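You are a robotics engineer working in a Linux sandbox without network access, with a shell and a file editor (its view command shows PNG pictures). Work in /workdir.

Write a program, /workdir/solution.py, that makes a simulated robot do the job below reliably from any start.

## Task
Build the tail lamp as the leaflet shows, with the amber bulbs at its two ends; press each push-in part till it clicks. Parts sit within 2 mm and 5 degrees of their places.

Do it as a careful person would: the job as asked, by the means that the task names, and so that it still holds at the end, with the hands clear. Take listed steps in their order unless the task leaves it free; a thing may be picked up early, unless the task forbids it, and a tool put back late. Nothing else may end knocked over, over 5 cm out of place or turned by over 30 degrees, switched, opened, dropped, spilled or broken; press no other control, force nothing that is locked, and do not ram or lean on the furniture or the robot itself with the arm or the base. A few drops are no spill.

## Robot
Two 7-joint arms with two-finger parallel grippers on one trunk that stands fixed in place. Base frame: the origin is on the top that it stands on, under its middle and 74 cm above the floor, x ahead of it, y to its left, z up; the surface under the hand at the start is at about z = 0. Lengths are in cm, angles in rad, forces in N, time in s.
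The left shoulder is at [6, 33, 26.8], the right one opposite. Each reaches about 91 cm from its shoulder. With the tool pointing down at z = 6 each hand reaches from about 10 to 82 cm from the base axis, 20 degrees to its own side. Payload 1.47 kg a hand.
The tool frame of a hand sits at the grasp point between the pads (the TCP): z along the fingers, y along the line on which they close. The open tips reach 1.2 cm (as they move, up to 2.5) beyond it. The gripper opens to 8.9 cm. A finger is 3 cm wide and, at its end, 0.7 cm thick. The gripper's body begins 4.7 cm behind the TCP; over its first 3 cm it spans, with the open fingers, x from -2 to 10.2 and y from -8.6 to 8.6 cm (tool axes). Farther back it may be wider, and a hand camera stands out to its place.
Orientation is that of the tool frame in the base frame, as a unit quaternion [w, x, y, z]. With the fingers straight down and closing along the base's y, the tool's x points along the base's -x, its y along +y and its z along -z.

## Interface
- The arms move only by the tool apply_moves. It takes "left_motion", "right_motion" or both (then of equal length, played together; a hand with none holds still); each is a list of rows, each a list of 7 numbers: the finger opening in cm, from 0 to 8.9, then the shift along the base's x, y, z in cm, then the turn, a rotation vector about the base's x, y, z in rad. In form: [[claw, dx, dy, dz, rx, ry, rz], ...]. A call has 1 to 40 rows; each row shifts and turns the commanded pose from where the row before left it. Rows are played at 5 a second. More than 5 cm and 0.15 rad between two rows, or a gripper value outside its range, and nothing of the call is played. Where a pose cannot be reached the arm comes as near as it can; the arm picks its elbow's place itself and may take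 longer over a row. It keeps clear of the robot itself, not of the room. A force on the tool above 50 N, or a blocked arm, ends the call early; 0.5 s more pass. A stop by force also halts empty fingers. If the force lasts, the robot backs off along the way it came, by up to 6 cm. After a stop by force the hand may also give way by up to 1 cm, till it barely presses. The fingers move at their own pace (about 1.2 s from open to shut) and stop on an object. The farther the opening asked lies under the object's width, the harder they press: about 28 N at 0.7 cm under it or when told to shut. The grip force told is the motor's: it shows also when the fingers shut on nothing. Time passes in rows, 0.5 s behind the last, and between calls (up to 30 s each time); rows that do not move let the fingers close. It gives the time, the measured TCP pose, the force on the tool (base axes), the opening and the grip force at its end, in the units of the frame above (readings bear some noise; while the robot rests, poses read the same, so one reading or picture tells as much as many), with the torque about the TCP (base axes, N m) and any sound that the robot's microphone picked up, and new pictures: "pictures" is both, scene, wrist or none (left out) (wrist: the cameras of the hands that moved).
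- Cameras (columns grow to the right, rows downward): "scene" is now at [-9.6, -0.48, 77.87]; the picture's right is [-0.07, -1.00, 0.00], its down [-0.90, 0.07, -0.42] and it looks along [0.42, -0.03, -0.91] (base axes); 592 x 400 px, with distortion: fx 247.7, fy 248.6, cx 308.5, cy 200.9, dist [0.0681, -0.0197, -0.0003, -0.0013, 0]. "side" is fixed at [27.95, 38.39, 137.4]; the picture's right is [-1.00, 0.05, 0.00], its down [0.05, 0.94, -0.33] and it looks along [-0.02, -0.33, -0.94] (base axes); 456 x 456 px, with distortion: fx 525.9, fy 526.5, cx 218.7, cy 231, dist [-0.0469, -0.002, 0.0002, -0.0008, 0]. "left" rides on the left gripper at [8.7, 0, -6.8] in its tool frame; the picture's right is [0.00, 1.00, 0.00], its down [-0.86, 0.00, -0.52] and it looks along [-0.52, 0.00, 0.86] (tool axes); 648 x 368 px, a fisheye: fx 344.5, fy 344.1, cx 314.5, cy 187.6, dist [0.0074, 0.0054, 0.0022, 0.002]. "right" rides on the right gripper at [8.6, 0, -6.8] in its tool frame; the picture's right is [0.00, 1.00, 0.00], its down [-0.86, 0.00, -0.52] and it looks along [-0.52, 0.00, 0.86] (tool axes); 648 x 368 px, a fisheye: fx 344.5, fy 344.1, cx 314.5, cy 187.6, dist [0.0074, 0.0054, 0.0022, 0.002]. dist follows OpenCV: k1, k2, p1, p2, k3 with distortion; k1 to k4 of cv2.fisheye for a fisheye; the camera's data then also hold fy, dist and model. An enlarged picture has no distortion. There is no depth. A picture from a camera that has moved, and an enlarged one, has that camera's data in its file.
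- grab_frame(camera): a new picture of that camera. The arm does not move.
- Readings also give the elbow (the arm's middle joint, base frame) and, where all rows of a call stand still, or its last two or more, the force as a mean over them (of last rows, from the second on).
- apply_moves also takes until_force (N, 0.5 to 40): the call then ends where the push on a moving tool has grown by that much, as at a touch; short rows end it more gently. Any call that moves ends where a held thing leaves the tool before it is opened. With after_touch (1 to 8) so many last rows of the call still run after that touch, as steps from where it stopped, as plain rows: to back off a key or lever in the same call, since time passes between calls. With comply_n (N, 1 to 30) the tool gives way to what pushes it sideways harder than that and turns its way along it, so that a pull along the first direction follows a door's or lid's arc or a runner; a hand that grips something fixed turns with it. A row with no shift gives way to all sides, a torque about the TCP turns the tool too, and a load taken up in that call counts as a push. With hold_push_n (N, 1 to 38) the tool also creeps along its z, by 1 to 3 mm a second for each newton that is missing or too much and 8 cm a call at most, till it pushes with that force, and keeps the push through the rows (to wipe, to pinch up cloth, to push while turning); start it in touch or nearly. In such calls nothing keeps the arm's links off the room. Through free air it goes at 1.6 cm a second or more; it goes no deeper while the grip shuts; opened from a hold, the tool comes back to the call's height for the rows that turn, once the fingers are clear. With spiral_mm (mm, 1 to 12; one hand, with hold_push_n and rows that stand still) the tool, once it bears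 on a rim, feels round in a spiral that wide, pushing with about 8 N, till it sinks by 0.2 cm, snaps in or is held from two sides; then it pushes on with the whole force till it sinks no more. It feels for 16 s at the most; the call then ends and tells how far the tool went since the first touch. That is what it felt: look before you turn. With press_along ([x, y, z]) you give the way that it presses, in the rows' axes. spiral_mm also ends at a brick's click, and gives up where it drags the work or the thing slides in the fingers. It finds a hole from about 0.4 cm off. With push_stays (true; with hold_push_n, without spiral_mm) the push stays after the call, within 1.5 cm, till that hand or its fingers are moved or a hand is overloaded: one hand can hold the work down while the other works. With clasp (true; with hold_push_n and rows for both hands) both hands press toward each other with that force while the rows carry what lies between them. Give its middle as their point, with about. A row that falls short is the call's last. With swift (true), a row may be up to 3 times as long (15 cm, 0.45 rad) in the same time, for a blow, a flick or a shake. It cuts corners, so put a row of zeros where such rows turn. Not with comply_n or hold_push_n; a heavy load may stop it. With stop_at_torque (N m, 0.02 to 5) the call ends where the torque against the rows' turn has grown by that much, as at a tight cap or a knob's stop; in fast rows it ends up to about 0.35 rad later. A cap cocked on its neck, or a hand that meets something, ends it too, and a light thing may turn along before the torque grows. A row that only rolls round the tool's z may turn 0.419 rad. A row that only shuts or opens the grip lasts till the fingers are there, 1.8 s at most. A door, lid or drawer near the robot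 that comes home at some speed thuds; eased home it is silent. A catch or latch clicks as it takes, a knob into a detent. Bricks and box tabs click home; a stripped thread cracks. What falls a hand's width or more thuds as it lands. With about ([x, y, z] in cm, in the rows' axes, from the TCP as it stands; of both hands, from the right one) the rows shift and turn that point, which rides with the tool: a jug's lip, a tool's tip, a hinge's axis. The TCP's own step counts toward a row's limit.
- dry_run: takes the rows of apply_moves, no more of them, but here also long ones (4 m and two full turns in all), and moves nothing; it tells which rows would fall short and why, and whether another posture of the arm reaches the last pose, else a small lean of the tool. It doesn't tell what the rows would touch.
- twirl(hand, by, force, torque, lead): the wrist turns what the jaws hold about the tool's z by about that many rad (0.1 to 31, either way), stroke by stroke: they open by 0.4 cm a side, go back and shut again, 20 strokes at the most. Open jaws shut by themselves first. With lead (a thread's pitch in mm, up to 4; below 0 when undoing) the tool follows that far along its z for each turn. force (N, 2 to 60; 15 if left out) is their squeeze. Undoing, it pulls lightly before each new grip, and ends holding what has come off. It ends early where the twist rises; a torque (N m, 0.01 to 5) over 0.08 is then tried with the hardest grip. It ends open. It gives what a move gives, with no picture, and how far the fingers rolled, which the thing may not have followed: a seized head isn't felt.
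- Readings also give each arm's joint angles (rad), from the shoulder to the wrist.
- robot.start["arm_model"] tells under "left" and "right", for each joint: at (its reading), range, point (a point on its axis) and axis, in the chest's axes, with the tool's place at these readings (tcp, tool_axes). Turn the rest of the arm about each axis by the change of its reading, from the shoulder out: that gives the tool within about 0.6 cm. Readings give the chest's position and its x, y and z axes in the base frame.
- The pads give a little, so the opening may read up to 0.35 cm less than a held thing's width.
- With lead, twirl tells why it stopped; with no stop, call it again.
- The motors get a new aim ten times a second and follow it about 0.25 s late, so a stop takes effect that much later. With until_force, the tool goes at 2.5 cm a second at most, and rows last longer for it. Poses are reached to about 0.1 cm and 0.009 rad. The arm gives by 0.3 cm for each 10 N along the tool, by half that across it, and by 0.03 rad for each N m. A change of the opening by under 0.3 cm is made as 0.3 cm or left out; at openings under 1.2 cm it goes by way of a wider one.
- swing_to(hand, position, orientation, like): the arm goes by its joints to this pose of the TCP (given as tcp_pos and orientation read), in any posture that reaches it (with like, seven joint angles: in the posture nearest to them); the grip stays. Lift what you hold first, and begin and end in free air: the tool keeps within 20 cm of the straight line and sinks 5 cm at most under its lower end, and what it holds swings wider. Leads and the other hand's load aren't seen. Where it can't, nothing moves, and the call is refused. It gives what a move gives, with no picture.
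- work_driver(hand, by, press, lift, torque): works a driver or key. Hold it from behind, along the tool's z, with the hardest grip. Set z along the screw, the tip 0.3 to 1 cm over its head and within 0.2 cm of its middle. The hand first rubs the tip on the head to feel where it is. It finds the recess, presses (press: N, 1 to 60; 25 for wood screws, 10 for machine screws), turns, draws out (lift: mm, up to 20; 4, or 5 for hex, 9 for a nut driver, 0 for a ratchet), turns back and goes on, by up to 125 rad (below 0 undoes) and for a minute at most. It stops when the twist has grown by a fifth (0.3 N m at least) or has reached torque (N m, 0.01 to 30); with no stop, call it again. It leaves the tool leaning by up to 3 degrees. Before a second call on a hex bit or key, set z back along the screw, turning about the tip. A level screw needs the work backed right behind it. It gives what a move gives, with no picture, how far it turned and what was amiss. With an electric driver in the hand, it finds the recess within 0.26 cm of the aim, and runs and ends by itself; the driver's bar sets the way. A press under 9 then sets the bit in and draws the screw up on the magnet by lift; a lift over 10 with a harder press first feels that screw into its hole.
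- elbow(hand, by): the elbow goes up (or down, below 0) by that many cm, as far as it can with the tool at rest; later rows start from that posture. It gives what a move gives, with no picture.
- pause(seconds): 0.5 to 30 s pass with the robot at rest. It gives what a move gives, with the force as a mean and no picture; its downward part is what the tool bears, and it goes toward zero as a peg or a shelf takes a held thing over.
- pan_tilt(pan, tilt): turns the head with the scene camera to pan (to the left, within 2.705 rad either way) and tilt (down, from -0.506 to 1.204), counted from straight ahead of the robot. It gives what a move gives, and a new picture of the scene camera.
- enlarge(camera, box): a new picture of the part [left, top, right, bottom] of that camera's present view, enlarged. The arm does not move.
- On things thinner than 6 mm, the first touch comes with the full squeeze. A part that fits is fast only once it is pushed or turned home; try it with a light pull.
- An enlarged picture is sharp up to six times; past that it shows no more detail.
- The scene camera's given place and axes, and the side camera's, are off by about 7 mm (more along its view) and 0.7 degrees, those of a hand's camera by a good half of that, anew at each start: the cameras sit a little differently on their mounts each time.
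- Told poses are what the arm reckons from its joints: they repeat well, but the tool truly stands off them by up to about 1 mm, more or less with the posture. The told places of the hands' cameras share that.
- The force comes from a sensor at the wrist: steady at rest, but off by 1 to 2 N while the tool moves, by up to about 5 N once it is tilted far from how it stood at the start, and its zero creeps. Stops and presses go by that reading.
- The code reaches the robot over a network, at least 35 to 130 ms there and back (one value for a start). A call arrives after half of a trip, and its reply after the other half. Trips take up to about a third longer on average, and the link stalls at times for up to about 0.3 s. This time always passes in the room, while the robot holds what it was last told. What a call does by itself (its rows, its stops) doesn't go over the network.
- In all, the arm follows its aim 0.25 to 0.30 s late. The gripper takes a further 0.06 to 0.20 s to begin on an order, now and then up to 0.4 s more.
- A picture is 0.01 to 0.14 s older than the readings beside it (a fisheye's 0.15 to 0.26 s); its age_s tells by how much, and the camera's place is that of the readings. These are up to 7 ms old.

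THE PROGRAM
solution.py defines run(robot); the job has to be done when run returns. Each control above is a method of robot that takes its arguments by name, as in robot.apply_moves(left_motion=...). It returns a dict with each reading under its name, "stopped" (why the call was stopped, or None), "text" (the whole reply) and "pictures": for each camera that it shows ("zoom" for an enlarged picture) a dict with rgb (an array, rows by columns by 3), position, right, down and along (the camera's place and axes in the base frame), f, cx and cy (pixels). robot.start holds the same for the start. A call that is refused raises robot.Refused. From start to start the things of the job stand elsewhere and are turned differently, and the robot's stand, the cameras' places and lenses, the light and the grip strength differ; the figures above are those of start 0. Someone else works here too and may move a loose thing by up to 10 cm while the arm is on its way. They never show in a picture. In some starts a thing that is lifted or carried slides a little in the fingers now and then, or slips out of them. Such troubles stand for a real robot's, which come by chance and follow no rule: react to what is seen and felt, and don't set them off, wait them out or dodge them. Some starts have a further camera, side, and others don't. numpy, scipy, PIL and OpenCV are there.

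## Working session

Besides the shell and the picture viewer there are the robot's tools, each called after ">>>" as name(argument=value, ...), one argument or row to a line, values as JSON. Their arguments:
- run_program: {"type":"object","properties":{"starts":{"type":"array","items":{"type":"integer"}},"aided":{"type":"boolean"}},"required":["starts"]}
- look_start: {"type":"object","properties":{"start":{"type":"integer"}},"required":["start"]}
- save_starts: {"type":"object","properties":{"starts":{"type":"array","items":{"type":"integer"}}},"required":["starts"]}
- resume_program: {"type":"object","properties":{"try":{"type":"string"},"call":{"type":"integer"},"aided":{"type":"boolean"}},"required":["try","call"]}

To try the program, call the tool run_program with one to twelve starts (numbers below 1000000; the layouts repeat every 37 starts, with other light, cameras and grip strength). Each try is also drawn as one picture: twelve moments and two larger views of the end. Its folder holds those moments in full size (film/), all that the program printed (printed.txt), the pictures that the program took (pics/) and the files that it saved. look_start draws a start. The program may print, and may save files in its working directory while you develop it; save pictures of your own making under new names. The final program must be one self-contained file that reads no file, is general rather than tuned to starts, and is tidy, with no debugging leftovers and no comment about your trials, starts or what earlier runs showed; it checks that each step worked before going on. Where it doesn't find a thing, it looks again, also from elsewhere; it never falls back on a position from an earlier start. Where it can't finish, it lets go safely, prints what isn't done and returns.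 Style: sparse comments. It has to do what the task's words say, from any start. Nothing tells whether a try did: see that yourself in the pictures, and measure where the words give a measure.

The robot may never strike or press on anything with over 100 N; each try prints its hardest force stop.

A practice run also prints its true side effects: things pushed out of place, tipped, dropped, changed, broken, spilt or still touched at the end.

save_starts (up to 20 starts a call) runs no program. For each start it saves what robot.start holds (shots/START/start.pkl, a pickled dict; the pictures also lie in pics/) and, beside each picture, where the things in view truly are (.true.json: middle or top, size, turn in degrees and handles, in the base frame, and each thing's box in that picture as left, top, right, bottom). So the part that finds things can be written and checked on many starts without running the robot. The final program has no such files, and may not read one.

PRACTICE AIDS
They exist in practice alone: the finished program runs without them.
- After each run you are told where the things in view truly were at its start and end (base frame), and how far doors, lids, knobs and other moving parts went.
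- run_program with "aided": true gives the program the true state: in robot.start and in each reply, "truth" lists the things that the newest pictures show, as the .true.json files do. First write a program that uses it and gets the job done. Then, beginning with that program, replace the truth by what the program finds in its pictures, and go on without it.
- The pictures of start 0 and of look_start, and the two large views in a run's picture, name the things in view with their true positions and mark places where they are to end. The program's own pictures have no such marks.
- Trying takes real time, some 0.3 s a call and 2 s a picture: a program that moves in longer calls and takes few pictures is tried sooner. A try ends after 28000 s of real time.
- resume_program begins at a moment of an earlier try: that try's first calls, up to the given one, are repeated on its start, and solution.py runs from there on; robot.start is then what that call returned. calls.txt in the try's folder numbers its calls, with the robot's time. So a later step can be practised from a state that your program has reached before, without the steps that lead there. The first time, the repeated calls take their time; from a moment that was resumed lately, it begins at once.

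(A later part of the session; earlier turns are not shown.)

```bash
cd /workdir && cat src/h_job.py; cat dev/trace.py dev/go_on.py dev/lg.sh mk.sh
```

```text
# ---------------------------------------------------------------- the job

ALL_ROUND = np.radians(np.arange(-180, 180, 10))


class Job(Cell):
    @staticmethod
    def choose(arm, terrain, planning):
        """The arm to use and its plan. The other arm is asked only if this one has no plan, or has had trouble."""
        plans = []
        for hand in (arm, arm.other):
            plan = planning(Planner(hand, terrain))
            if plan:
                plans.append((plan[0], hand, plan[1:]))
                if not arm.shunned:
                    break
        return min(plans, key=lambda p: p[0], default=(0, arm, None))[1:]

    def pick(self, arm, part, grasp, width):
        kind, T = part.kind, part.pose @ grasp
        self.use(arm).rise()
        arm.grip(width + 0.7)
        way = way_out(T)
        slow = max((move(part.pose, kind.shape.corners) @ way).max() - (move(T, arm.tips) @ way).min(), 0) + 0.6
        arm.hover(T, way, slow)
        if arm.descend(T, slow, way) > 0.35:
            raise Trouble(f"the fingers met something beside the {kind.name}", part.middle)
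        arm.grip(max(width - kind.squeeze, 0))
        if not width - 0.45 < arm.width < width + 0.3 or arm.width < arm.claw + 0.12:
            arm.grip(max(width, arm.width) + 0.7)
            raise Trouble(f"the fingers missed the {kind.name}", part.middle)
        self.loose.remove(part)
        held = inv(arm.tool) @ part.pose
        held[1, 3] -= move(held, Z * (kind.low + kind.top) / 2)[1]
        arm.part, arm.span = Part(kind, held, 0.7), arm.width
        arm.rise()

    def study_hold(self, arm):
        """Measures how the part sits in the fingers, against the bare table."""
        arm.rise()
        terrain, part = self.terrain(), arm.part
        aim, radius = unit(move(inv(CAMERA), part.middle)), part.kind.shape.radius
        between = (arm.tool[:3, 3] + self.housing[:3, 3]) / 2
        for spot in terrain.spots(self.room, arm.side, between, min(1.5 * radius + 1, 6), 4):
            stands = Planner(arm, terrain).viewpoints(spot, 22, 1, aim)
            if stands:
                arm.swing(stands[0])
                break
        self.call("pause", seconds=0.5)
        found = find_held(self.picture(arm, move(arm.tool, part.middle), radius + 1), arm, True)
        if found.score < 0.2:
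            raise Trouble(f"the {part.kind.name} is not seen in the fingers")
        arm.part = found

    def set_down(self, arm, T):
        arm.hover(T)
        arm.descend(shifted(T, -0.6 * Z), 1.6)
        self.loose.append(arm.release(1.0))
        arm.rise()

    def stagings(self, arm, terrain, kind, slopes):
        """Ways in which a part may lie on open stretches of the table, with its top toward the arm first."""
        near = (ZONES[arm.side] + move(self.housing, Z)) / 2
        for slope in slopes:
            for spot in terrain.spots(self.room, arm.side, near, kind.shape.radius + 2.5, 4):
                ends = resting(kind, spot, slope)
                toward = ends[:, :3, 2] @ unit((SHOULDER[arm.side] - spot) * (1, 1, 0))
                yield from np.array_split(ends[np.argsort(-toward)], 3 if slope else 1)

    def put_aside(self, arm):
        """Lays the held part on the bare table, as nearly as it rests by itself."""
        part, terrain = arm.part, self.terrain()
        yaw = np.arctan2(part.pose[1, 0], part.pose[1, 1])
        level = pose(R=turn(Z * (yaw if part.kind.round else np.round(yaw * 4 / TAU) * TAU / 4)))
        planner = Planner(arm, terrain)
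        for raised in (0, 0.5):
            for ends in self.stagings(arm, terrain, part.kind, part.kind.rests + (0, 0.5, 1.0, 1.5, 2.2, np.pi)):
                tools = pose(Z * raised) @ ends @ level @ inv(part.pose)
                plan = planner.place(tools, arm.span)
                if plan:
                    self.set_down(arm, tools[plan[1]])
                    return
        raise Trouble(f"there is no room to put the {part.kind.name} down")

    def restage(self, arm, part, seat=None):
        """Moves a part to where it can be taken for its seat, or at least stands it up further; tells whether there is a way."""
        kind = part.kind
        slopes = [s for s in (*kind.rests, np.pi) if -0.35 < tilt(part.pose) - s < 1.8] or kind.rests[:1]

        def staging(planner):
            plans = []
            for ends in self.stagings(planner.arm, planner.terrain, kind, slopes):
                plan = planner.carry(part, ends, ALL_ROUND)
                if len(plans) > 3 or plan and plans and tilt(plan[3]) > tilt(plans[0][3]) + 0.1:
                    break
                if plan and (seat is None or planner.direct(Part(kind, plan[3]), self.housing @ seat)):
                    return plan
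                plans += [plan] if plan else []
            return plans[0] if plans else None

        arm, plan = self.choose(arm, self.terrain(part), staging)
        if plan:
            grasp, width, end = plan
            self.pick(arm, part, grasp, width)
            self.set_down(arm, end @ grasp)
        return bool(plan)

    def make_room(self, part):
        """Moves away the neighbour that keeps the fingers from a part."""
        def apart(other):
            return norm(other.middle - part.middle) - other.kind.shape.radius - part.kind.shape.radius

        for other in sorted((p for p in self.loose if p is not part and apart(p) < 5), key=apart)[:3]:
            if self.restage(self.inspect(other)[0], other):
                return
        raise Trouble(f"the fingers find no way to the {part.kind.name}")

    def line_up(self, arm, seat, twist):
        """Brings the held part over its seat, by what the camera shows of both.

        Gives the tool's pose with the part home, and whether the fingers have room to go that far."""
        kind = arm.part.kind
        ends = seat @ about_z(2 if kind.marks else 24, twist)
        for attempt in range(6):
            planner = Planner(arm, self.terrain())
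            for short in np.array([0, 0.3, 0.55]) * kind.depth:
                tools = pose(Z * short) @ self.housing @ ends @ inv(arm.part.pose)
                plan = planner.place(tools, arm.span)
                if plan:
                    break
            else:
                raise Trouble(f"the {kind.name} cannot be fitted as it is held")
            k = plan[1]
            arm.hover(tools[k])
            self.call("pause", seconds=0.5)
            view = self.picture(arm, (move(self.housing, seat[:3, 3]) + move(arm.tool, arm.part.middle)) / 2, kind.shape.radius + 6)
            if attempt < 2 and find_held(view, arm, False) is not arm.part:
                self.study_hold(arm)
                continue
            covered = [(kind.shape, arm.tool @ arm.part.pose)] + [p.thing for p in self.parts]
            seen, score = refit_housing([view.without(covered, 0.1)], self.housing, seat[:3, 3])
            if score < 0.25:
                self.refind_housing(arm)
                continue
            self.housing, T = flat_on_table(seen), seen @ ends[k] @ inv(arm.part.pose)
            error = difference(tools[k], shifted(T, Z * short))
            if norm(error[:3]) < 0.4 and norm(error[3:]) < 0.06:
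                return T, not short
        raise Trouble(f"the {kind.name} does not line up with its seat")

    def insert(self, arm, seat):
        """Sets the held part into its seat and lets go; tells whether it has clicked."""
        kind, heard = arm.part.kind, len(self.sounds)
        for twist in (0, 0.12, -0.12) if kind.round and kind.marks else (0, 0):
            T, roomy = self.line_up(arm, seat, twist)
            inside = T[2, 3] + 0.5 * kind.depth + 0.16
            if not arm.descend(shifted(T, -0.55 * Z), max(kind.depth, 0 if kind.round else 1.8) + 1.05, pace=0.1):
                continue
            if arm.tool[2, 3] > inside:
                arm.push(8, spiral_mm=3)
            if arm.tool[2, 3] < inside:
                firm = roomy and T[2, 2] < -0.97 and kind not in (CUP, GROMMET, COLLAR)
                arm.push(kind.force if firm else 5, comply_n=2)
                arm.release()
                self.loose.append(Part(kind, self.housing @ seat))
                arm.rise()
                return kind not in (CUP, COLLAR) and self.sounds[heard:][-1:] == ["snap"]
            self.study_hold(arm)
        raise Trouble(f"the {kind.name} does not find its seat")

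    def press(self, arm, kind, seat):
        """Presses a part with the shut fingers; tells whether it is home."""
        top, asides = move(self.housing @ seat, Z * kind.height), (0, 0.4, -0.4, 0.8, -0.8)
        tools = np.concatenate([pose(top) @ about_z(24) @ pose(R=DOWN) @ pose((x, 0, 0.15 - fingertip(0))) for x in asides])
        for _ in range(3):
            extra = 0.6 * np.repeat(np.square(asides), 24) + 0.1 * norm(tools[:, :3, 0] - arm.tool[:3, 0])
            arm, plan = self.choose(arm, self.terrain(), lambda planner: planner.place(pose(0.35 * Z) @ tools, 0, extra))
            if not plan:
                raise Trouble(f"the fingers find no way to press the {kind.name}")
            T = tools[plan[0]]
            self.use(arm).rise()
            arm.grip(0)
            arm.hover(T)
            touched = arm.descend(shifted(T, -0.5 * Z), kind.depth + 1.6)
            pressed = touched and arm.tool[2, 3] < T[2, 3] + 0.6 * min(kind.depth, 1) + 0.1 and arm.push(kind.force + 2, comply_n=2)
            over = arm.tool[2, 3] - T[2, 3]
            arm.rise()
            if pressed or not touched:
                return abs(over) < 0.3
            arm.shunned.append(T)
        return False

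    def sits(self, part, seat, views):
        """Whether the part is in its seat, if not yet home."""
        if norm(part.pose[:3, 3] - move(self.housing, seat[:3, 3])) > 1.5:
            return False
        seen, score = refit_housing([view.without([part.thing], 0.1) for view in views], self.housing, seat[:3, 3])
        off = inv((seen if score > 0.15 else self.housing) @ seat) @ part.pose
        return norm(off[:2, 3]) < 0.3 and off[2, 3] < 0.6 * part.kind.depth and tilt(off) < 0.17

    def work_on(self, kind, seat):
        """One round of work toward filling a seat; tells whether it is filled."""
        if kind in self.dropped or not any(p.kind is kind for p in self.loose):
            self.search(kind)
        place = move(self.housing, seat[:3, 3])
        part = min((p for p in self.loose if p.kind is kind), key=lambda p: (norm(p.middle - place) > 4, p.tries, -p.score))
        part.tries += 1
        arm, views = self.inspect(part)
        if self.sits(part, seat, views):
            part.pose = self.housing @ seat
            home = kind is CUP or self.press(arm, kind, seat)
        else:
            arm, plan = self.choose(arm, self.terrain(part), lambda planner: planner.direct(part, self.housing @ seat))
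            if not plan:
                if not self.restage(arm, part, seat):
                    self.make_room(part)
                return False
            self.pick(arm, part, *plan[:2])
            self.study_hold(arm)
            home = self.insert(arm, seat) or kind is not CUP and self.press(arm, kind, seat)
            part = self.loose[-1]
        if home:
            self.loose.remove(part)
        return home

    def free_hands(self):
        for arm in self.arms.values():
            try:
                arm.rise()
                if arm.part:
                    self.put_aside(arm)
            except Trouble as trouble:
                print(f"Putting a part down: {trouble}.")
                if arm.part:
                    for _ in range(8):
                        if arm.descend(shifted(arm.aim, -3 * Z), 3):
                            break
                    self.loose.append(arm.release())
                arm.rise()

    def recover(self, trouble):
        """Notes the pose that gave trouble, empties the hands and looks again at what has changed."""
        for arm in self.arms.values():
            arm.shunned, arm.goal = arm.shunned + [arm.goal] * (arm.goal is not None), None
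        for _ in range(2):
            try:
                self.free_hands()
                if trouble.place is not None:
                    self.survey(trouble.place, 30)
                return
            except Trouble as further:
                print(f"Recovering: {further}.")

    def persist(self, step, tries):
        for _ in range(tries):
            try:
                if step() is not False:
                    return True
            except Trouble as trouble:
                print(f"Trying again: {trouble}.")
                self.recover(trouble)
        return False

    def build(self):
        """Does the job, and returns what is left of it."""
        todo = [(kind, seat) for kind in LEAFLET_ORDER for seat in kind.seats]
        if not self.persist(self.get_bearings, 3):
            return todo
        for side in ("right", "left"):
            self.persist(lambda: self.survey(ZONES[side], 40, [k for k in LEAFLET_ORDER if k.side == side]), 2)
        while todo and self.persist(lambda: bool(self.work_on(*todo[0])), 12):
            self.fitted.append(Part(*todo.pop(0)))
            for arm in self.arms.values():
                arm.shunned, arm.goal = [], None
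        return todo


def run(robot):
    job = Job(robot)
    left = job.build()
    for arm in job.arms.values():
        job.persist(arm.park, 2)
    print("Not fitted: " + ", ".join(kind.name for kind, _ in left) + "." if left else "The tail lamp is built.")


# ---- development trace (never part of the final program)
import os, sys, resource, pickle, time, traceback, builtins
cv2.setNumThreads(1)
np.set_printoptions(precision=2, suppress=True, linewidth=200)
_LOG = None; _N = [0]; _PICS = []; _T0 = time.time(); _ALL = []; _SW = []
def _log(*a):
    builtins.print(*a, file=_LOG, flush=True)
def print(*a):
    _log('##', *a); _ALL.append(f'{_N[0]}:' + ' '.join(map(str, a)).replace('Trying again: ', ''))
def _p(T): return f'{T[:3,3]} t{np.degrees(tilt(T)):.0f} y{np.degrees(heading(T)):.0f}'
def _fmt(x):
    if isinstance(x, Part): return f'<{x.kind.name} {x.middle} t{np.degrees(tilt(x.pose)):.0f} y{np.degrees(heading(x.pose)):.0f} s{x.score:.2f}>'
    if isinstance(x, Kind): return x.name
    if isinstance(x, Arm): return x.side
    if isinstance(x, View): return f'V{getattr(x,"n","")}'
    if isinstance(x, np.ndarray): return '{' + _p(x) + '}' if x.shape == (4, 4) else str(x) if x.size < 8 else f'array{x.shape}'
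    if isinstance(x, (list, tuple)): return '[' + ' '.join(_fmt(y) for y in x[:5]) + ']'
    if isinstance(x, float): return f'{x:.2f}'
    return str(x)[:40]
_call = Cell.call
def _traced(self, name, **k):
    _N[0] += 1
    q0 = self.arms[k['hand']].joints if 'hand' in k else None
    try: return _call(self, name, **k)
    except self.robot.Refused as e:
        _log(f'  {_N[0]} {name} REFUSED', str(e)[:200]); raise
    finally:
        side = k.get('hand') or ('left' if 'left_motion' in k else 'right' if 'right_motion' in k else None)
        if name == 'swing_to': _SW.append((side, q0, k['like'], self.arms[side].joints, self.arms[side].other.joints))
        if not side and self.state['heard']: _log(f'  {_N[0]} {name} HEARD', self.state['heard'])
        if side:
            a = self.arms[side]; s = self.state
            o = ' '.join(f'{x}={y}' for x, y in k.items() if x in ('until_force', 'hold_push_n', 'spiral_mm'))
            d = np.sum(k[side + '_motion'], 0)[1:4] if name == 'apply_moves' else ''
            _log(f'  {_N[0]} {name[:5]} {side[0]} {d} {o} -> {a.tool[:3,3]} t{np.degrees(np.arccos(min(1,-a.tool[2,2]))):.0f} F{a.read("force")} w{a.width:.2f} g{a.read("grip_force"):.0f}', 'HEARD ' + str(s['heard']) if s['heard'] else '', 'STOP ' + s['stopped'].split(':', 1)[-1].split(';')[0].replace('the force on the tool changed by as much as was asked', 'touch')[:70] if s['stopped'] else '', s.get(f'the {side} tool went since the first touch', '') if 'spiral_mm' in k else '')
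        if name == 'enlarge':
            _PICS.append(dict(n=_N[0], cam=k['camera'], tag='', pic={x: y for x, y in self.state['pictures']['zoom'].items() if x != 'rgb'}, truth=self.state.get('truth')))
Cell.call = _traced
_picture = Cell.picture
def _tpicture(self, arm, target, radius):
    v = _picture(self, arm, target, radius); v.n = len(_PICS) - 1
    _PICS[-1].update(tag=sys._getframe(1).f_code.co_name + '/' + sys._getframe(2).f_code.co_name, mount=arm.mount, white=arm.white, tool=arm.tool, width=arm.width, housing=self.housing, leaflet=(self.room.leaflet, self.room.half),
                     held=arm.part and (arm.part.kind.name, arm.part.pose, arm.part.score), fits=[])
    return v
Cell.picture = _tpicture
def _wrap(owner, name, after=None):
    f = getattr(owner, name) if owner else globals()[name]
    def g(*a, **k):
        args = ' '.join(_fmt(x) for x in (a[1:] if owner else a[:2] if name == 'find' else a[:1] if name in ('find_held', 'refit_housing', 'best_twin') else a)); t = time.process_time()
        if owner in (Job, Cell): _log(f'> {name} {args}')
        r = f(*a, **k)
        extra = after(a, r) if after else ''
        if r is not None or extra or owner not in (Job, Cell): _log(f'< {name}', '' if owner in (Job, Cell) else args, '=', _fmt(r), extra or '', f'{time.process_time() - t:.1f}s')
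        return r
    setattr(owner, name, g) if owner else globals().__setitem__(name, g)
def _inspected(a, r):
    for v in r[1]: _PICS[v.n]['fits'].append((a[1].kind.name, a[1].pose))
    return _fmt(a[1])
def _surveyed(a, r):
    for p in _PICS[-4:]: p['fits'] = [(q.kind.name, q.pose) for q in a[0].loose]
    return '\n   ' + '\n   '.join(_fmt(p) for p in a[0].loose) + '\n   doubtful ' + ' '.join(_fmt(p) for p in a[0].doubtful)
def _held(a, r):
    _PICS[a[0].n]['fits'].append((r.kind.name, a[1].tool @ r.pose)); d = r.pose @ inv(a[1].part.pose)
    return f'moved {r.middle - a[1].part.middle} {rotvec(d[:3,:3])}'
def _housed(a, r):
    for v in a[0]: _PICS[v.n]['fits'].append(('housing', r[0]))
    return f'moved {move(r[0], a[2]) - move(a[1], a[2])} {difference(a[1], r[0])[5]:.3f}'
for _n in ('pick', 'insert', 'press', 'restage', 'make_room', 'put_aside', 'work_on', 'sits', 'set_down'): _wrap(Job, _n)
_wrap(Job, 'line_up')
_wrap(Cell, 'inspect', _inspected); _wrap(Cell, 'survey', _surveyed); _wrap(Cell, 'search'); _wrap(Cell, 'refind_housing')
_wrap(Planner, 'direct', lambda a, r: r and f'pitch {np.degrees(np.arcsin(-r[1][2,0])):.0f} tip {r[1][:3,3] + r[1][:3,2] * fingertip(r[2])} pick tilt {np.degrees(np.arccos(min(1,-(a[1].pose @ r[1])[2,2]))):.0f}')
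_wrap(None, 'find', lambda a, r: ' '.join(f'{p.raw[0]:.2f}/{p.raw[1]:.2f}' for p in r[:6])); _wrap(None, 'find_held', _held); _wrap(None, 'refit_housing', _housed); _wrap(None, 'best_twin')
_wrap(None, 'calibrate', lambda a, r: r and f'{difference(np.eye(4), r[0])} agree {[round(agreement([v], [(HOUSING, None)], r[1]), 2) for v in a[0]]}')
_run = run
def run(robot):
    global _LOG
    _LOG = open('log.txt', 'w')
    try: _run(robot)
    except Exception:
        _log(traceback.format_exc()); _ALL.append(traceback.format_exc()[-700:])
    finally:
        pickle.dump(_PICS, open('log.pkl', 'wb')); pickle.dump(_SW, open('swings.pkl', 'wb'))
        builtins.print(f'{_N[0]} calls {len(_PICS)} pics {time.time() - _T0:.0f}s cpu {time.process_time():.0f}s {resource.getrusage(0).ru_maxrss >> 10}MB |', ' '.join(_ALL).replace('the ', '')[-600:])
_persist = Job.persist
def _go_on(self, step, tries):
    if tries < 12: return _persist(self, step, tries)
    if not _persist(self, step, 6): print('GAVE UP')
    return True
Job.persist = _go_on
#!/bin/bash
# lg.sh run start from to [width] : log lines between two call numbers; swings hidden
awk -v a=$3 -v b=$4 '/^  [0-9]/{n=$1} n>=a && n<=b' /workdir/runs/$(printf %03d $1)_start$2/log.txt | grep -v -E "${H:-^  [0-9]+ swing . +->}|^> sits|^< sits  = False|^> inspect|^< find \[|^> work_on|^< best_twin" | sed -E 's/ +/ /g; s/\[ /[/g; s/until_force=3.5//; s/apply //; s/ [0-9.]+s$//; s/-0\.( |\])/0\1/g; s/([0-9])\.( |\])/\1\2/g' | cut -c1-${5:-200}
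#!/bin/sh
# mk.sh [final]: builds solution.py from src (with the trace unless final)
cd /workdir
if [ "$1" = final ]; then cat src/a_geom.py src/b_kin.py src/c_cues.py src/c_view.py src/d_lamp.py src/d_parts.py src/d_find.py src/e_arm.py src/f_plan.py src/g_cell.py src/h_job.py > solution.py
else (echo "import os; os.environ['OMP_NUM_THREADS'] = os.environ['OPENBLAS_NUM_THREADS'] = '1'"; cat src/a_geom.py src/b_kin.py src/c_cues.py src/c_view.py src/d_lamp.py src/d_parts.py src/d_find.py src/e_arm.py src/f_plan.py src/g_cell.py src/h_job.py dev/trace.py $2) > solution.py; fi
python -c "import solution" && wc -l solution.py
```

```bash
cd /workdir && for s in 0 1 3 7 9 10 12 16; do echo "== $s"; grep -E "STOP" runs/022_start$s/log.txt | grep -v "STOP  *touch" | cut -c1-210; done
```

```text
== 0
  179 apply l [0. 0. 0.] hold_push_n=8 spiral_mm=3 -> [16.78 -0.43  5.97] t2 F[ 0.1 -0.7 -0.2] w4.76 g27  STOP  it sank and bears again, or is held from two sides [-0.13, 0.07, -0.02]
  265 apply l [0. 0. 0.] hold_push_n=8 spiral_mm=3 -> [27.8  -5.11  7.54] t15 F[0.  0.6 0. ] w1.96 g28 HEARD snap STOP  it sank and bears again, or is held from two sides [-0.17, 0.14, -0.12]
  442 swing r   -> [24.67 -4.13  9.48] t21 F[-0.1 -0.4  0.1] w5.80 g27  STOP  the force on the tool passed its limit at 54 N (the readings are from 
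  541 apply l [0. 0. 0.] hold_push_n=8 spiral_mm=3 -> [17.71 -1.11  7.64] t3 F[1.4 0.  1. ] w5.80 g27  STOP  it sank and bears again, or is held from two sides [0.85, -0.17, -0.46]
  657 apply r [0. 0. 0.] hold_push_n=8 spiral_mm=3 -> [26.74 -5.48  6.54] t2 F[ 0.4  1.  -0.7] w5.80 g27  STOP  it sank and bears again, or is held from two sides [1.16, -0.59, -1.41]
  787 apply l [0. 0. 0.] hold_push_n=8 spiral_mm=3 -> [27.86 -0.62  7.4 ] t1 F[-0.9  0.8  3.6] w4.20 g27  STOP  it sank and bears again, or is held from two sides [0.44, -0.62, -0.2]
  1824 apply r [0. 0. 0.] hold_push_n=8 spiral_mm=3 -> [ 40.86 -12.16   6.04] t20 F[-1.   0.1  1. ] w1.60 g18  STOP  it sank and bears again, or is held from two sides [0.11, -0.04, -1.8]
  1929 swing l   -> [31.79 24.15  3.74] t20 F[-0.6  1.7 13.8] w1.55 g18  STOP  the force on the tool passed its limit at 74 N (the readings are from 
  2010 apply r [0. 0. 0.] hold_push_n=8 spiral_mm=3 -> [ 24.23 -10.13   7.87] t19 F[-0.4  0.3  0.6] w2.76 g28  STOP  it sank and bears again, or is held from two sides [-0.15, -0.18, -0.52]
== 1
  77 apply l [0. 0. 0.] hold_push_n=8 spiral_mm=3 -> [ 17.61 -10.61   6.08] t1 F[-1.1  0.4  0.8] w4.64 g26  STOP  it sank and bears again, or is held from two sides [-0.02, 0.06, -0.05]
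  222 apply r [0. 0. 0.] hold_push_n=8 spiral_mm=3 -> [ 17.61 -10.46   7.87] t9 F[-1.   0.1  1.7] w1.96 g28  STOP  it sank and bears again, or is held from two sides [0.14, 0.03, 0.02]
  403 apply l [0. 0. 0.] hold_push_n=8 spiral_mm=3 -> [ 17.22 -10.73   6.53] t2 F[-0.1  0.9  1. ] w5.79 g27  STOP  it sank and bears again, or is held from two sides [-0.08, 0.1, 0.08]
  531 apply r [0. 0. 0.] hold_push_n=8 spiral_mm=3 -> [ 29.05 -11.39   6.81] t31 F[ 0.9 -0.7  2. ] w4.24 g27  STOP  it sank and bears again, or is held from two sides [-0.11, 0.19, -0.43]
  591 apply l [0. 0. 0.] hold_push_n=8 spiral_mm=3 -> [ 23.5  -13.62   5.64] t9 F[0.4 0.6 0.5] w3.19 g28  STOP  it sank and bears again, or is held from two sides [-0.04, 0.1, 0.06]
  786 apply l [0. 0. 0.] hold_push_n=8 spiral_mm=3 -> [ 13.18 -13.41   5.69] t1 F[-0.1  0.1  0.4] w1.60 g18  STOP  it sank and bears again, or is held from two sides [0.02, 0.14, -1.27]
== 3
  421 apply r [0. 0. 0.] hold_push_n=8 spiral_mm=3 -> [40.68 -6.02  6.28] t1 F[-0.8 -0.5  3. ] w5.79 g21  STOP  it sank and bears again, or is held from two sides [-0.1, -0.01, -0.41]
  561 swing l   -> [16.77 29.62  9.53] t73 F[0.3 0.8 4.8] w1.96 g4  STOP  the force on the tool passed its limit at 57 N (the readings are from 
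  744 apply l [0. 0. 0.] hold_push_n=8 spiral_mm=3 -> [ 42.49 -20.21   5.77] t2 F[ 0.   0.2 -1. ] w1.56 g17  STOP  it sank and bears again, or is held from two sides [-0.12, 0.12, 0.02]
== 7
  180 apply l [0. 0. 0.] hold_push_n=8 spiral_mm=3 -> [17.13  4.16  5.97] t1 F[ 1.  -0.2  1.1] w4.75 g22  STOP  it sank and bears again, or is held from two sides [-0.1, -0.06, 0.0]
  293 apply r [0. 0. 0.] hold_push_n=8 spiral_mm=3 -> [29.17  0.39  7.81] t9 F[ 0.3 -1.  -0.3] w1.95 g22 HEARD snap STOP  it sank and bears again, or is held from two sides [-0.11, 0.08, -0.12]
  322 apply l [0. 0. 0.] hold_push_n=8 spiral_mm=3 -> [23.86  2.24  7.6 ] t14 F[-0.3  0.4  0.6] w2.01 g23  STOP  it sank and bears again, or is held from two sides [0.12, -0.24, -0.83]
  574 apply r [0. 0. 0.] hold_push_n=8 spiral_mm=3 -> [33.39  5.02  5.7 ] t28 F[0.9 0.6 1.2] w3.17 g22  STOP  it sank and bears again, or is held from two sides [-0.09, -0.1, -0.68]
  637 apply r [0. 0. 0.] hold_push_n=8 spiral_mm=3 -> [22.21  8.38  5.44] t1 F[0.1 0.2 2.2] w3.14 g22  STOP  it sank and bears again, or is held from two sides [-0.02, -0.08, -0.71]
  731 apply l [0. 0. 0.] hold_push_n=8 spiral_mm=3 -> [12.28  5.94  5.82] t29 F[-0.6 -0.5  1.1] w2.21 g12  STOP  it sank and bears again, or is held from two sides [0.0, 0.0, -0.08]
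  769 apply r [0. 0. 0.] hold_push_n=8 spiral_mm=3 -> [12.01  5.98  4.9 ] t0 F[-1.3  0.3  0.9] w2.11 g10  STOP  it sank and bears again, or is held from two sides [0.01, -0.02, -0.56]
  874 apply r [0. 0. 0.] hold_push_n=8 spiral_mm=3 -> [11.77  6.08  5.78] t19 F[-2.  -0.5  1.8] w1.58 g20  STOP  it sank and bears again, or is held from two sides [0.14, -0.1, 0.05]
  884 swing r   -> [24.78  0.37  7.43] t13 F[ 1.9 -4.4  1. ] w8.84 g0 HEARD pop STOP  the force on the tool passed its limit at 52 N (the readings are from 
  913 apply r [0. 0. 0.] hold_push_n=8 spiral_mm=3 -> [24.72 -5.19  7.55] t21 F[-1.   1.9  2.1] w2.77 g21  STOP  it sank and bears again, or is held from two sides [-0.22, -0.36, -0.51]
== 9
  354 apply r [0. 0. 0.] hold_push_n=8 spiral_mm=3 -> [34.32 12.43  6.8 ] t32 F[-0.6 -1.4  1.9] w5.80 g27  STOP  it sank and bears again, or is held from two sides [-0.03, -0.1, 0.01]
  458 apply l [0. 0. 0.] hold_push_n=8 spiral_mm=3 -> [34.47  3.63  7.11] t16 F[-0.1 -0.3  0.4] w5.80 g26  STOP  it sank and bears again, or is held from two sides [-0.17, 0.38, -0.5]
  649 swing l   -> [26.17 23.21  8.47] t46 F[1.7 5.2 7.8] w2.83 g0  STOP  the force on the tool passed its limit at 89 N (the readings are from 
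  701 apply l [0. 0. 0.] hold_push_n=8 spiral_mm=3 -> [34.15 18.57  4.94] t0 F[-0.1  0.2  0. ] w2.16 g14  STOP  it sank and bears again, or is held from two sides [-0.03, -0.28, -0.55]
  786 apply l [0.   0.   8.81]  -> [23.69 53.12  4.67] t8 F[-0.1  0.2 -0.4] w1.73 g0  STOP  the held thing left the tool 
  818 swing l   -> [35.65 31.49  6.99] t13 F[1.  0.8 0.5] w1.68 g0  STOP  the held thing left the tool 
  907 swing l   -> [29.5  -0.95  6.28] t8 F[-0.1  0.1 -0.3] w2.28 g0  STOP  the force on the tool passed its limit at 50 N (the readings are from 
== 10
  397 swing l   -> [21.27 42.7   7.25] t62 F[0.6 0.3 1.2] w2.68 g0  STOP  the force on the tool passed its limit at 57 N (the readings are from 
  756 apply r [0. 0. 0.] hold_push_n=32 -> [23.39  0.06  6.11] t1 F[ 0.  -0.7  0.1] w0.00 g22 HEARD snap STOP  the force on the tool passed its limit at 55 N (the readings are from 
  762 apply l [0. 0. 0.] hold_push_n=32 -> [23.37 -0.1   6.  ] t1 F[-0.3  1.9  5.5] w0.00 g22  STOP  the force on the tool passed its limit at 54 N (the readings are from 
  766 apply l [0. 0. 0.] hold_push_n=32 -> [23.49  0.04  6.03] t1 F[1.3 0.1 0.9] w0.00 g22  STOP  the force on the tool passed its limit at 61 N (the readings are from 
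  1059 apply l [0. 0. 0.] hold_push_n=8 spiral_mm=3 -> [43.81 -3.99  5.7 ] t1 F[ 0.3 -0.9  1.4] w1.57 g20  STOP  it sank and bears again, or is held from two sides [-0.07, 0.07, -1.42]
  1247 apply r [0. 0. 0.] hold_push_n=8 spiral_mm=3 -> [ 31.57 -10.86   7.12] t42 F[ 1.3 -0.7 -0.9] w2.75 g24  STOP  it sank and bears again, or is held from two sides [0.17, 0.12, -0.57]
== 12
  77 apply l [0. 0. 0.] hold_push_n=8 spiral_mm=3 -> [31.45  9.5   5.99] t1 F[ 0.3 -0.9  0.8] w4.64 g26  STOP  it sank and bears again, or is held from two sides [-0.02, 0.18, 0.02]
  270 apply l [0. 0. 0.] hold_push_n=8 spiral_mm=3 -> [32.5   2.67  7.75] t10 F[-0.3  0.2  1.9] w1.96 g20  STOP  it sank and bears again, or is held from two sides [-0.03, -0.11, -0.61]
  299 apply l [0. 0. 0.] hold_push_n=8 spiral_mm=3 -> [32.8  -2.94  8.08] t1 F[ 0.9 -0.8  1.2] w1.92 g27  STOP  it sank and bears again, or is held from two sides [-0.16, -0.32, -0.58]
  520 apply r [0. 0. 0.] hold_push_n=8 spiral_mm=3 -> [26.   -0.76  6.86] t41 F[-1.1  0.8  4.7] w4.20 g27  STOP  it sank and bears again, or is held from two sides [0.07, -0.15, -0.5]
  700 apply r [0. 0. 0.] hold_push_n=8 spiral_mm=3 -> [30.78 14.36  4.98] t1 F[-0.3  0.5  1.3] w2.04 g10  STOP  it sank and bears again, or is held from two sides [0.04, -0.5, -0.7]
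  791 swing l   -> [30.69 10.02 13.11] t0 F[0.2 0.3 0.2] w1.76 g0  STOP  the held thing left the tool 
  934 apply l [0. 0. 0.] hold_push_n=8 spiral_mm=3 -> [30.91 14.77  5.83] t1 F[-0.1  0.9  1.1] w1.56 g17  STOP  it sank and bears again, or is held from two sides [-0.12, 0.0, -2.13]
== 16
  179 apply l [0. 0. 0.] hold_push_n=8 spiral_mm=3 -> [16.62  9.4   6.09] t9 F[0.5 0.3 1.1] w4.79 g28  STOP  it sank and bears again, or is held from two sides [-0.11, 0.06, 0.01]
  355 apply l [0. 0. 0.] hold_push_n=8 spiral_mm=3 -> [26.97  1.85  7.77] t10 F[0.4 0.4 1.5] w1.98 g28  STOP  it sank and bears again, or is held from two sides [-0.17, -0.02, 0.01]
  678 apply r [0. 0. 0.] hold_push_n=8 spiral_mm=3 -> [32.42  4.85  5.56] t11 F[ 0.7 -0.6  1. ] w3.15 g28  STOP  it sank and bears again, or is held from two sides [0.02, -0.09, -0.72]
  749 swing l   -> [19.33 36.29  3.24] t46 F[ 2.9 -2.1  2.5] w1.98 g6  STOP  the force on the tool passed its limit at 101 N (the readings are fro 
  1041 swing r   -> [27.48  6.29  8.76] t13 F[ 0.4 -0.9 -0.9] w1.94 g28 HEARD pop STOP  the force on the tool passed its limit at 60 N (the readings are from 
  1232 apply l [0. 0. 0.] hold_push_n=8 spiral_mm=3 -> [20.78 -3.61  7.7 ] t19 F[0.1 0.2 1.6] w2.81 g27  STOP  it sank and bears again, or is held from two sides [0.0, 0.31, -0.53]
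```

```bash
cd /workdir && cat src/d_parts.py | cut -c1-200; cat dev/sw.py dev/at.py dev/fake.py
```

```text
# ---------------------------------------------------------------- the parts (origin: the middle of the foot; z up when fitted)

class Kind:
    """One sort of part.

    colours and marks are shapes, each with the cue that it shows: the first find the part, the second tell
    its twins apart (poses with one outline). body is what the fingers take: half sizes along x and y (one
    radius if round), bottom and top; stem is the same for one that stands on its head. entry is the height of the foot where it meets the mouth of its seat.
    rests are the slopes at which it may be put down. pitch is the best lean of the fingers to its axis,
    slant the greatest (in degrees) with which it is fitted, and force what it takes to click."""

    def __init__(self, name, side, shape, colours, body, seats, entry, marks=(), twins=(), rests=(0,),
                 squeeze=0.8, pitch=0.0, slant=50, force=30, stem=None):
        self.name, self.side, self.shape, self.colours, self.marks, self.twins = name, side, shape, colours, list(marks), twins
        self.half, self.low, self.top = np.resize(body[:-2], 2), body[-2], body[-1]
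        self.round, self.stem = len(body) == 3, stem
        self.seats, self.depth = [pose(seat) for seat in seats], entry - seats[0][2]
        self.rests, self.squeeze, self.pitch, self.slant, self.force = rests, squeeze, pitch, slant, force
        self.height = shape.corners[:, 2].max()
        self.looks = colours + [(shape, None)]
        self.swell = 0.012 / self.half.min()


def spins(n):
    return [pose(R=turn(Z * yaw)) for yaw in np.arange(n) * TAU / 2 / n]


def cup_kind():
    bowl, rim = lathe((1.5, 0), (2.41, 0.9), (2.41, 1.8)), lathe((2.41, 1.77), (2.41, 1.8))
    shape = Shape([bowl], [ring(2.41, 1.8), ring(2.28, 1.8), ring(1.27, 0.3)], clear=1)
    return Kind("reflector cup", "left", shape, [(Shape([bowl]), grey), (Shape([rim], hidden=[bowl - 0.05 * Z]), grey)],
                (2.41, 0.9, 1.8), [(x, 0, FLOOR) for x in SOCKETS], 3.8, rests=(0, 0.7, 1.25, 1.7))


def bulb_kind(name, cue, wedge, r, top, filament, seats, entry):
    neck = wedge[2]
    dome = [(r * np.cos(a), top - r * (1 - np.sin(a))) for a in np.linspace(0, 1.5, 7)]
    bulb, base = lathe((0.81 * r, neck), (r, neck + 0.43 * r), *dome, n=32), block(*wedge[:2], 0, neck)
    (x0, z0), (x1, z1), (_, z2) = filament
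    thread = wire([(x0, 0, z0), (x1, 0, z1), (0, 0, z2), (-x1, 0, z1), (-x0, 0, z0)], 0.025)
    stub = lathe((wedge[0] * 0.7, 0), (wedge[0] * 0.7, neck), n=12)
    colours = [(Shape([bulb, stub] if cue is glass else [bulb]), cue)]
    marks = [(Shape([base]), light), (Shape(thread, clear=4), shade)]
    return Kind(name, "left", Shape([bulb], hidden=[base], clear=2), colours, (r, neck + 0.43 * r, top - 0.87 * r),
                seats, entry, marks, spins(36), (0, TAU / 4), slant=10, force=21)


def lens_kind(name, cue, hx, hy, top, ribs, seats):
    r = 0.4
    box = np.vstack([oblong(hx, hy, 0, r=0.5)] + [oblong(hx - inset, hy - inset, top - r + r * np.sin(a), r=0.5 - inset)
                                                  for a in np.linspace(0, TAU / 4, 4) for inset in [r - r * np.cos(a)]])
    bars = [block(0.15, hy - 0.55, top - 0.4, top - 0.3, x) for x in (np.arange(ribs) - (ribs - 1) / 2) * 0.6]
    size, middle = np.array([hx, hy, top / 2]), pose((0, 0, top / 2))
    turns = [R for R in Rotation.create_group("O").as_matrix() if np.abs(np.abs(R) @ size - size).max() < 0.35]
    twins = [middle @ pose(R=R) @ inv(middle) for R in turns if R[:, 0].sum() > 0]
    return Kind(name, "right", Shape([box]), [(Shape([box]), cue)], (hx, hy, 0.2, top - r), seats, RIM,
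                [(Shape(bars, clear=ribs), light)], twins, rests=(0, TAU / 4))


def reflector_kind():
    pin, disc = lathe((0.3, 0), (0.35, 0.1), (0.35, 1.0), n=16), lathe((1.59, 1.0), (1.59, 1.77))
    face = lathe((1.5, 1.77), (1.5, 1.81), (0.7, 1.94))
    colours = [(Shape([face], hidden=[disc, pin]), red), (Shape([disc, pin], hidden=[face]), black)]
    return Kind("round reflector", "right", Shape([disc, face, pin]), colours, (1.59, 1.0, 1.77),
                [(s * PIN_X, LEDGE_Y, 1.8) for s in (-1, 1)], FLOOR, rests=(0.65, 1.25, 1.7))


def stud_kind(name, cue, stem, neck, head, top, bore, bevel, foot, entry, rests, squeeze):
    solids = [lathe((head - bevel, neck), (head, neck + bevel), (head, top - bevel), (head - bevel, top), n=32),
              lathe((stem - 0.06, 0), (stem, 0.08), (stem, neck), n=24)]
    shape = Shape(solids, [ring(head - bevel, top), ring(bore, top - bevel / 2), ring(bore, 0)])
    return Kind(name, "left", shape, [(Shape(solids), cue)], (head, neck + bevel, top - bevel),
                [(s * TAB_X, 0, foot) for s in (-1, 1)], entry, rests=rests, squeeze=squeeze, stem=([stem], 0.05, neck - 0.12))


def relay_kind():
    base, can = lathe((1.46, 1.0), (1.46, 1.55)), lathe((1.4, 1.55), (1.4, 4.22), (1.27, 4.35))
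    blades = [block(0.06, 0.3, 0, 1.0, x) for x in (-0.6, 0.6)]
    colours = [(Shape([can], hidden=[base]), blue), (Shape([base], hidden=[can]), black)]
    return Kind("relay", "right", Shape([can, base], [ring(1.3, 4.35)], blades), colours, (1.4, 1.55, 4.22),
                [(0, RELAY_Y, 2.3)], 3.29, [(Shape(blades, hidden=[base, can]), brass)], spins(36), (TAU / 4,), pitch=-0.55)


LARGE = ((0.68, 0.24, 0.9), 0.98, 3.8, ((0.21, 0.9), (0.38, 2.45), (0, 2.65)))
SMALL = ((0.42, 0.17, 0.7), 0.56, 2.5, ((0.12, 0.7), (0.21, 1.65), (0, 1.78)))
CUP, REFLECTOR, RELAY = cup_kind(), reflector_kind(), relay_kind()
AMBER = bulb_kind("amber bulb", amber, *LARGE, [(x, 0, 2.9) for x in SOCKETS[::3]], 3.8)
CLEAR = bulb_kind("clear bulb", glass, *LARGE, [(x, 0, 2.9) for x in SOCKETS[1:3]], 3.8)
SMALL_BULB = bulb_kind("small bulb", glass, *SMALL, [(0, LEDGE_Y, 2.9)], 3.6)
INDICATOR = lens_kind("indicator lens", grey, 2.9, 2.9, 4.5, 8, [(x, 0, 2.85) for x in SOCKETS[::3]])
RED_LENS = lens_kind("red lens", red, 5.7, 2.9, 4.5, 17, [(0, 0, 2.85)])
SMALL_LENS = lens_kind("small lens", grey, 2.1, 1.3, 3.2, 5, [(0, LEDGE_Y, 2.85)])
GROMMET = stud_kind("grommet", black, 0.66, 0.93, 1.1, 1.85, 0.43, 0.13, 1.45, TAB_TOP, (0, 1.17, 1.75), 0.45)
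COLLAR = stud_kind("steel collar", zinc, 0.4, 1.7, 0.8, 2.21, 0.28, 0.02, 1.6, 3.3, (0, 1.33, 1.85), 0.8)
LEAFLET_ORDER = (CUP, AMBER, CLEAR, SMALL_BULB, INDICATOR, RED_LENS, SMALL_LENS, REFLECTOR, GROMMET, COLLAR, RELAY)
PLAINEST_FIRST = (RED_LENS, RELAY, AMBER, CUP, REFLECTOR, COLLAR, GROMMET, INDICATOR, SMALL_LENS, CLEAR, SMALL_BULB)


class Part:
    def __init__(self, kind, T, score=1.0):
        self.kind, self.pose, self.score, self.tries = kind, T, score, 0

    @property
    def middle(self):
        return move(self.pose, self.kind.shape.middle)

    @property
    def top(self):
        return (self.kind.shape.corners @ self.pose[2, :3]).max() + self.pose[2, 3]

    @property
    def thing(self):
        return self.kind.shape, self.pose

    def overlaps(self, other):
        return any(s.depth(move(inv(a.pose), b.middle[None]))[0] > -0.6 * min(b.kind.half.min(), 1.0)
                   for a, b in ((self, other), (other, self)) for s in a.kind.shape.solids)
import sys, glob, pickle, re, numpy as np
sys.path.insert(0,'/workdir'); import solution as S
np.set_printoptions(precision=2, suppress=True, linewidth=200)
ok=[];bad=[]
for f in sorted(glob.glob('runs/*/swings.pkl')):
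    txt=open(f.replace('swings.pkl','log.txt')).read()
    ref=set(int(x) for x in re.findall(r'(\d+) swing_to REFUSED',txt)); ns=[int(x) for x in re.findall(r'  (\d+) swing [lr] ',txt)]
    sw=pickle.load(open(f,'rb')); assert len(ns)==len(sw)
    for n,(side,q0,goal,q1,oth) in zip(ns,sw):
        goal=np.array(goal); sg=S.SIGNS[side]
        (bad if n in ref else ok).append((f[5:-11]+':%d'%n,side,q0*sg,goal*sg,q1*sg))
def feats(q):
    p=S.balls('right',q); B=S.BALLS; far=S.LINK>=2; sh=S.SHOULDER['right']
    col=np.hypot(np.hypot(p[...,0]-sh[0],p[...,1]-sh[1]),np.maximum(p[...,2]-sh[2],0))-B[:,5]
    s=S.norm(p-sh)-B[:,5]
    return np.c_[col[:,S.LINK==3].min(1), col[:,S.LINK==2].min(1), s[:,S.LINK==3].min(1), s[:,S.LINK==2].min(1)]
if __name__=='__main__':
    print(len(ok),len(bad))
    G=np.array([o[4] for o in ok]); F=feats(G); print('ok feats low',np.sort(F,0)[[0,1,2,5,10,20,40]].T)
    seen=[]
    for f,side,q0,goal,q1 in bad:
        if any(np.abs(goal-s).max()<0.05 for s in seen): continue
        seen.append(goal)
        o,a=S.links('right',goal)
        near=np.abs(G-goal).max(1)
        path=q0+(goal-q0)*np.linspace(0,1,20)[:,None]
        print(f[9:],side[0],goal,'step%.1f'%np.abs(goal-q0).max(),o[0,3].round(0),'t%.0f'%np.degrees(np.arccos(-a[0,3,2,2]*.9999)),'near%.2f'%near.min(), feats(goal[None])[0].round(1), feats(path).min(0).round(1))
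# at.py run start call x y z : hand geometry at a stop (orientation from the last swing before the call)
import sys, pickle, re, numpy as np
sys.path.insert(0,'/workdir'); import solution as S
np.set_printoptions(precision=1, suppress=True, linewidth=200)
d='runs/%03d_start%s/'%(int(sys.argv[1]),sys.argv[2]); txt=open(d+'log.txt').read()
ns=[int(x) for x in re.findall(r'  (\d+) swing [lr] ',txt)]; sw=pickle.load(open(d+'swings.pkl','rb'))
k=max(i for i,n in enumerate(ns) if n<int(sys.argv[3])); side,q0,g,q,o=sw[k]
org,ax=S.links(side,q); T=S.pose(np.array(sys.argv[4:7],float),ax[0,3]); print(side,q,'x',T[:3,0],'y',T[:3,1],'z',T[:3,2])
print((S.balls(side,q)[0]-org[0,3]+T[:3,3])[6:].T)
# offline planning bench: a Job with a kinematic stand-in for the robot
import sys,pickle,glob,time,os,re
os.environ['OMP_NUM_THREADS']='1'
for f in 'a_geom b_kin c_cues c_view d_lamp d_parts d_find e_arm f_plan g_cell h_job'.split(): exec(compile(open(f'/workdir/src/{f}.py').read(),f,'exec'))
np.set_printoptions(precision=2,suppress=True,linewidth=190)
class Fake:
    class Refused(Exception): pass
    def __init__(s):
        s.start={}
        for side in SHOULDER: s.put(side,WAITING); s.start[side+'_gripper_width']=8.9
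    def put(s,side,q):
        o,a=links(side,q); x,y,z,w=Rotation.from_matrix(a[0,3]).as_quat()
        s.start.update({side+'_joint angles':list(q),side+'_tcp_pos':o[0,3],side+'_orientation':[w,x,y,z]})
def bench(H=pose((33,0,0),turn(Z*1.57)),right=-56):
    r=Fake(); j=Job(r); j.housing=H; j.room.right=right; j.room.back=72; j.room.left=58; j.room.leaflet=pose((56,3,0)); j.room.half=21.5
    j.fixtures=fixtures(j.room); stamp(j.fixed,j.fixtures); return r,j
def lying(kind,x,y,slope,k=0,z=0): return Part(kind,resting(kind,np.array([x,y,z],float),slope)[k])
def tl(T): return np.degrees(np.arccos(np.clip(-T[2,2],-1,1)))
```

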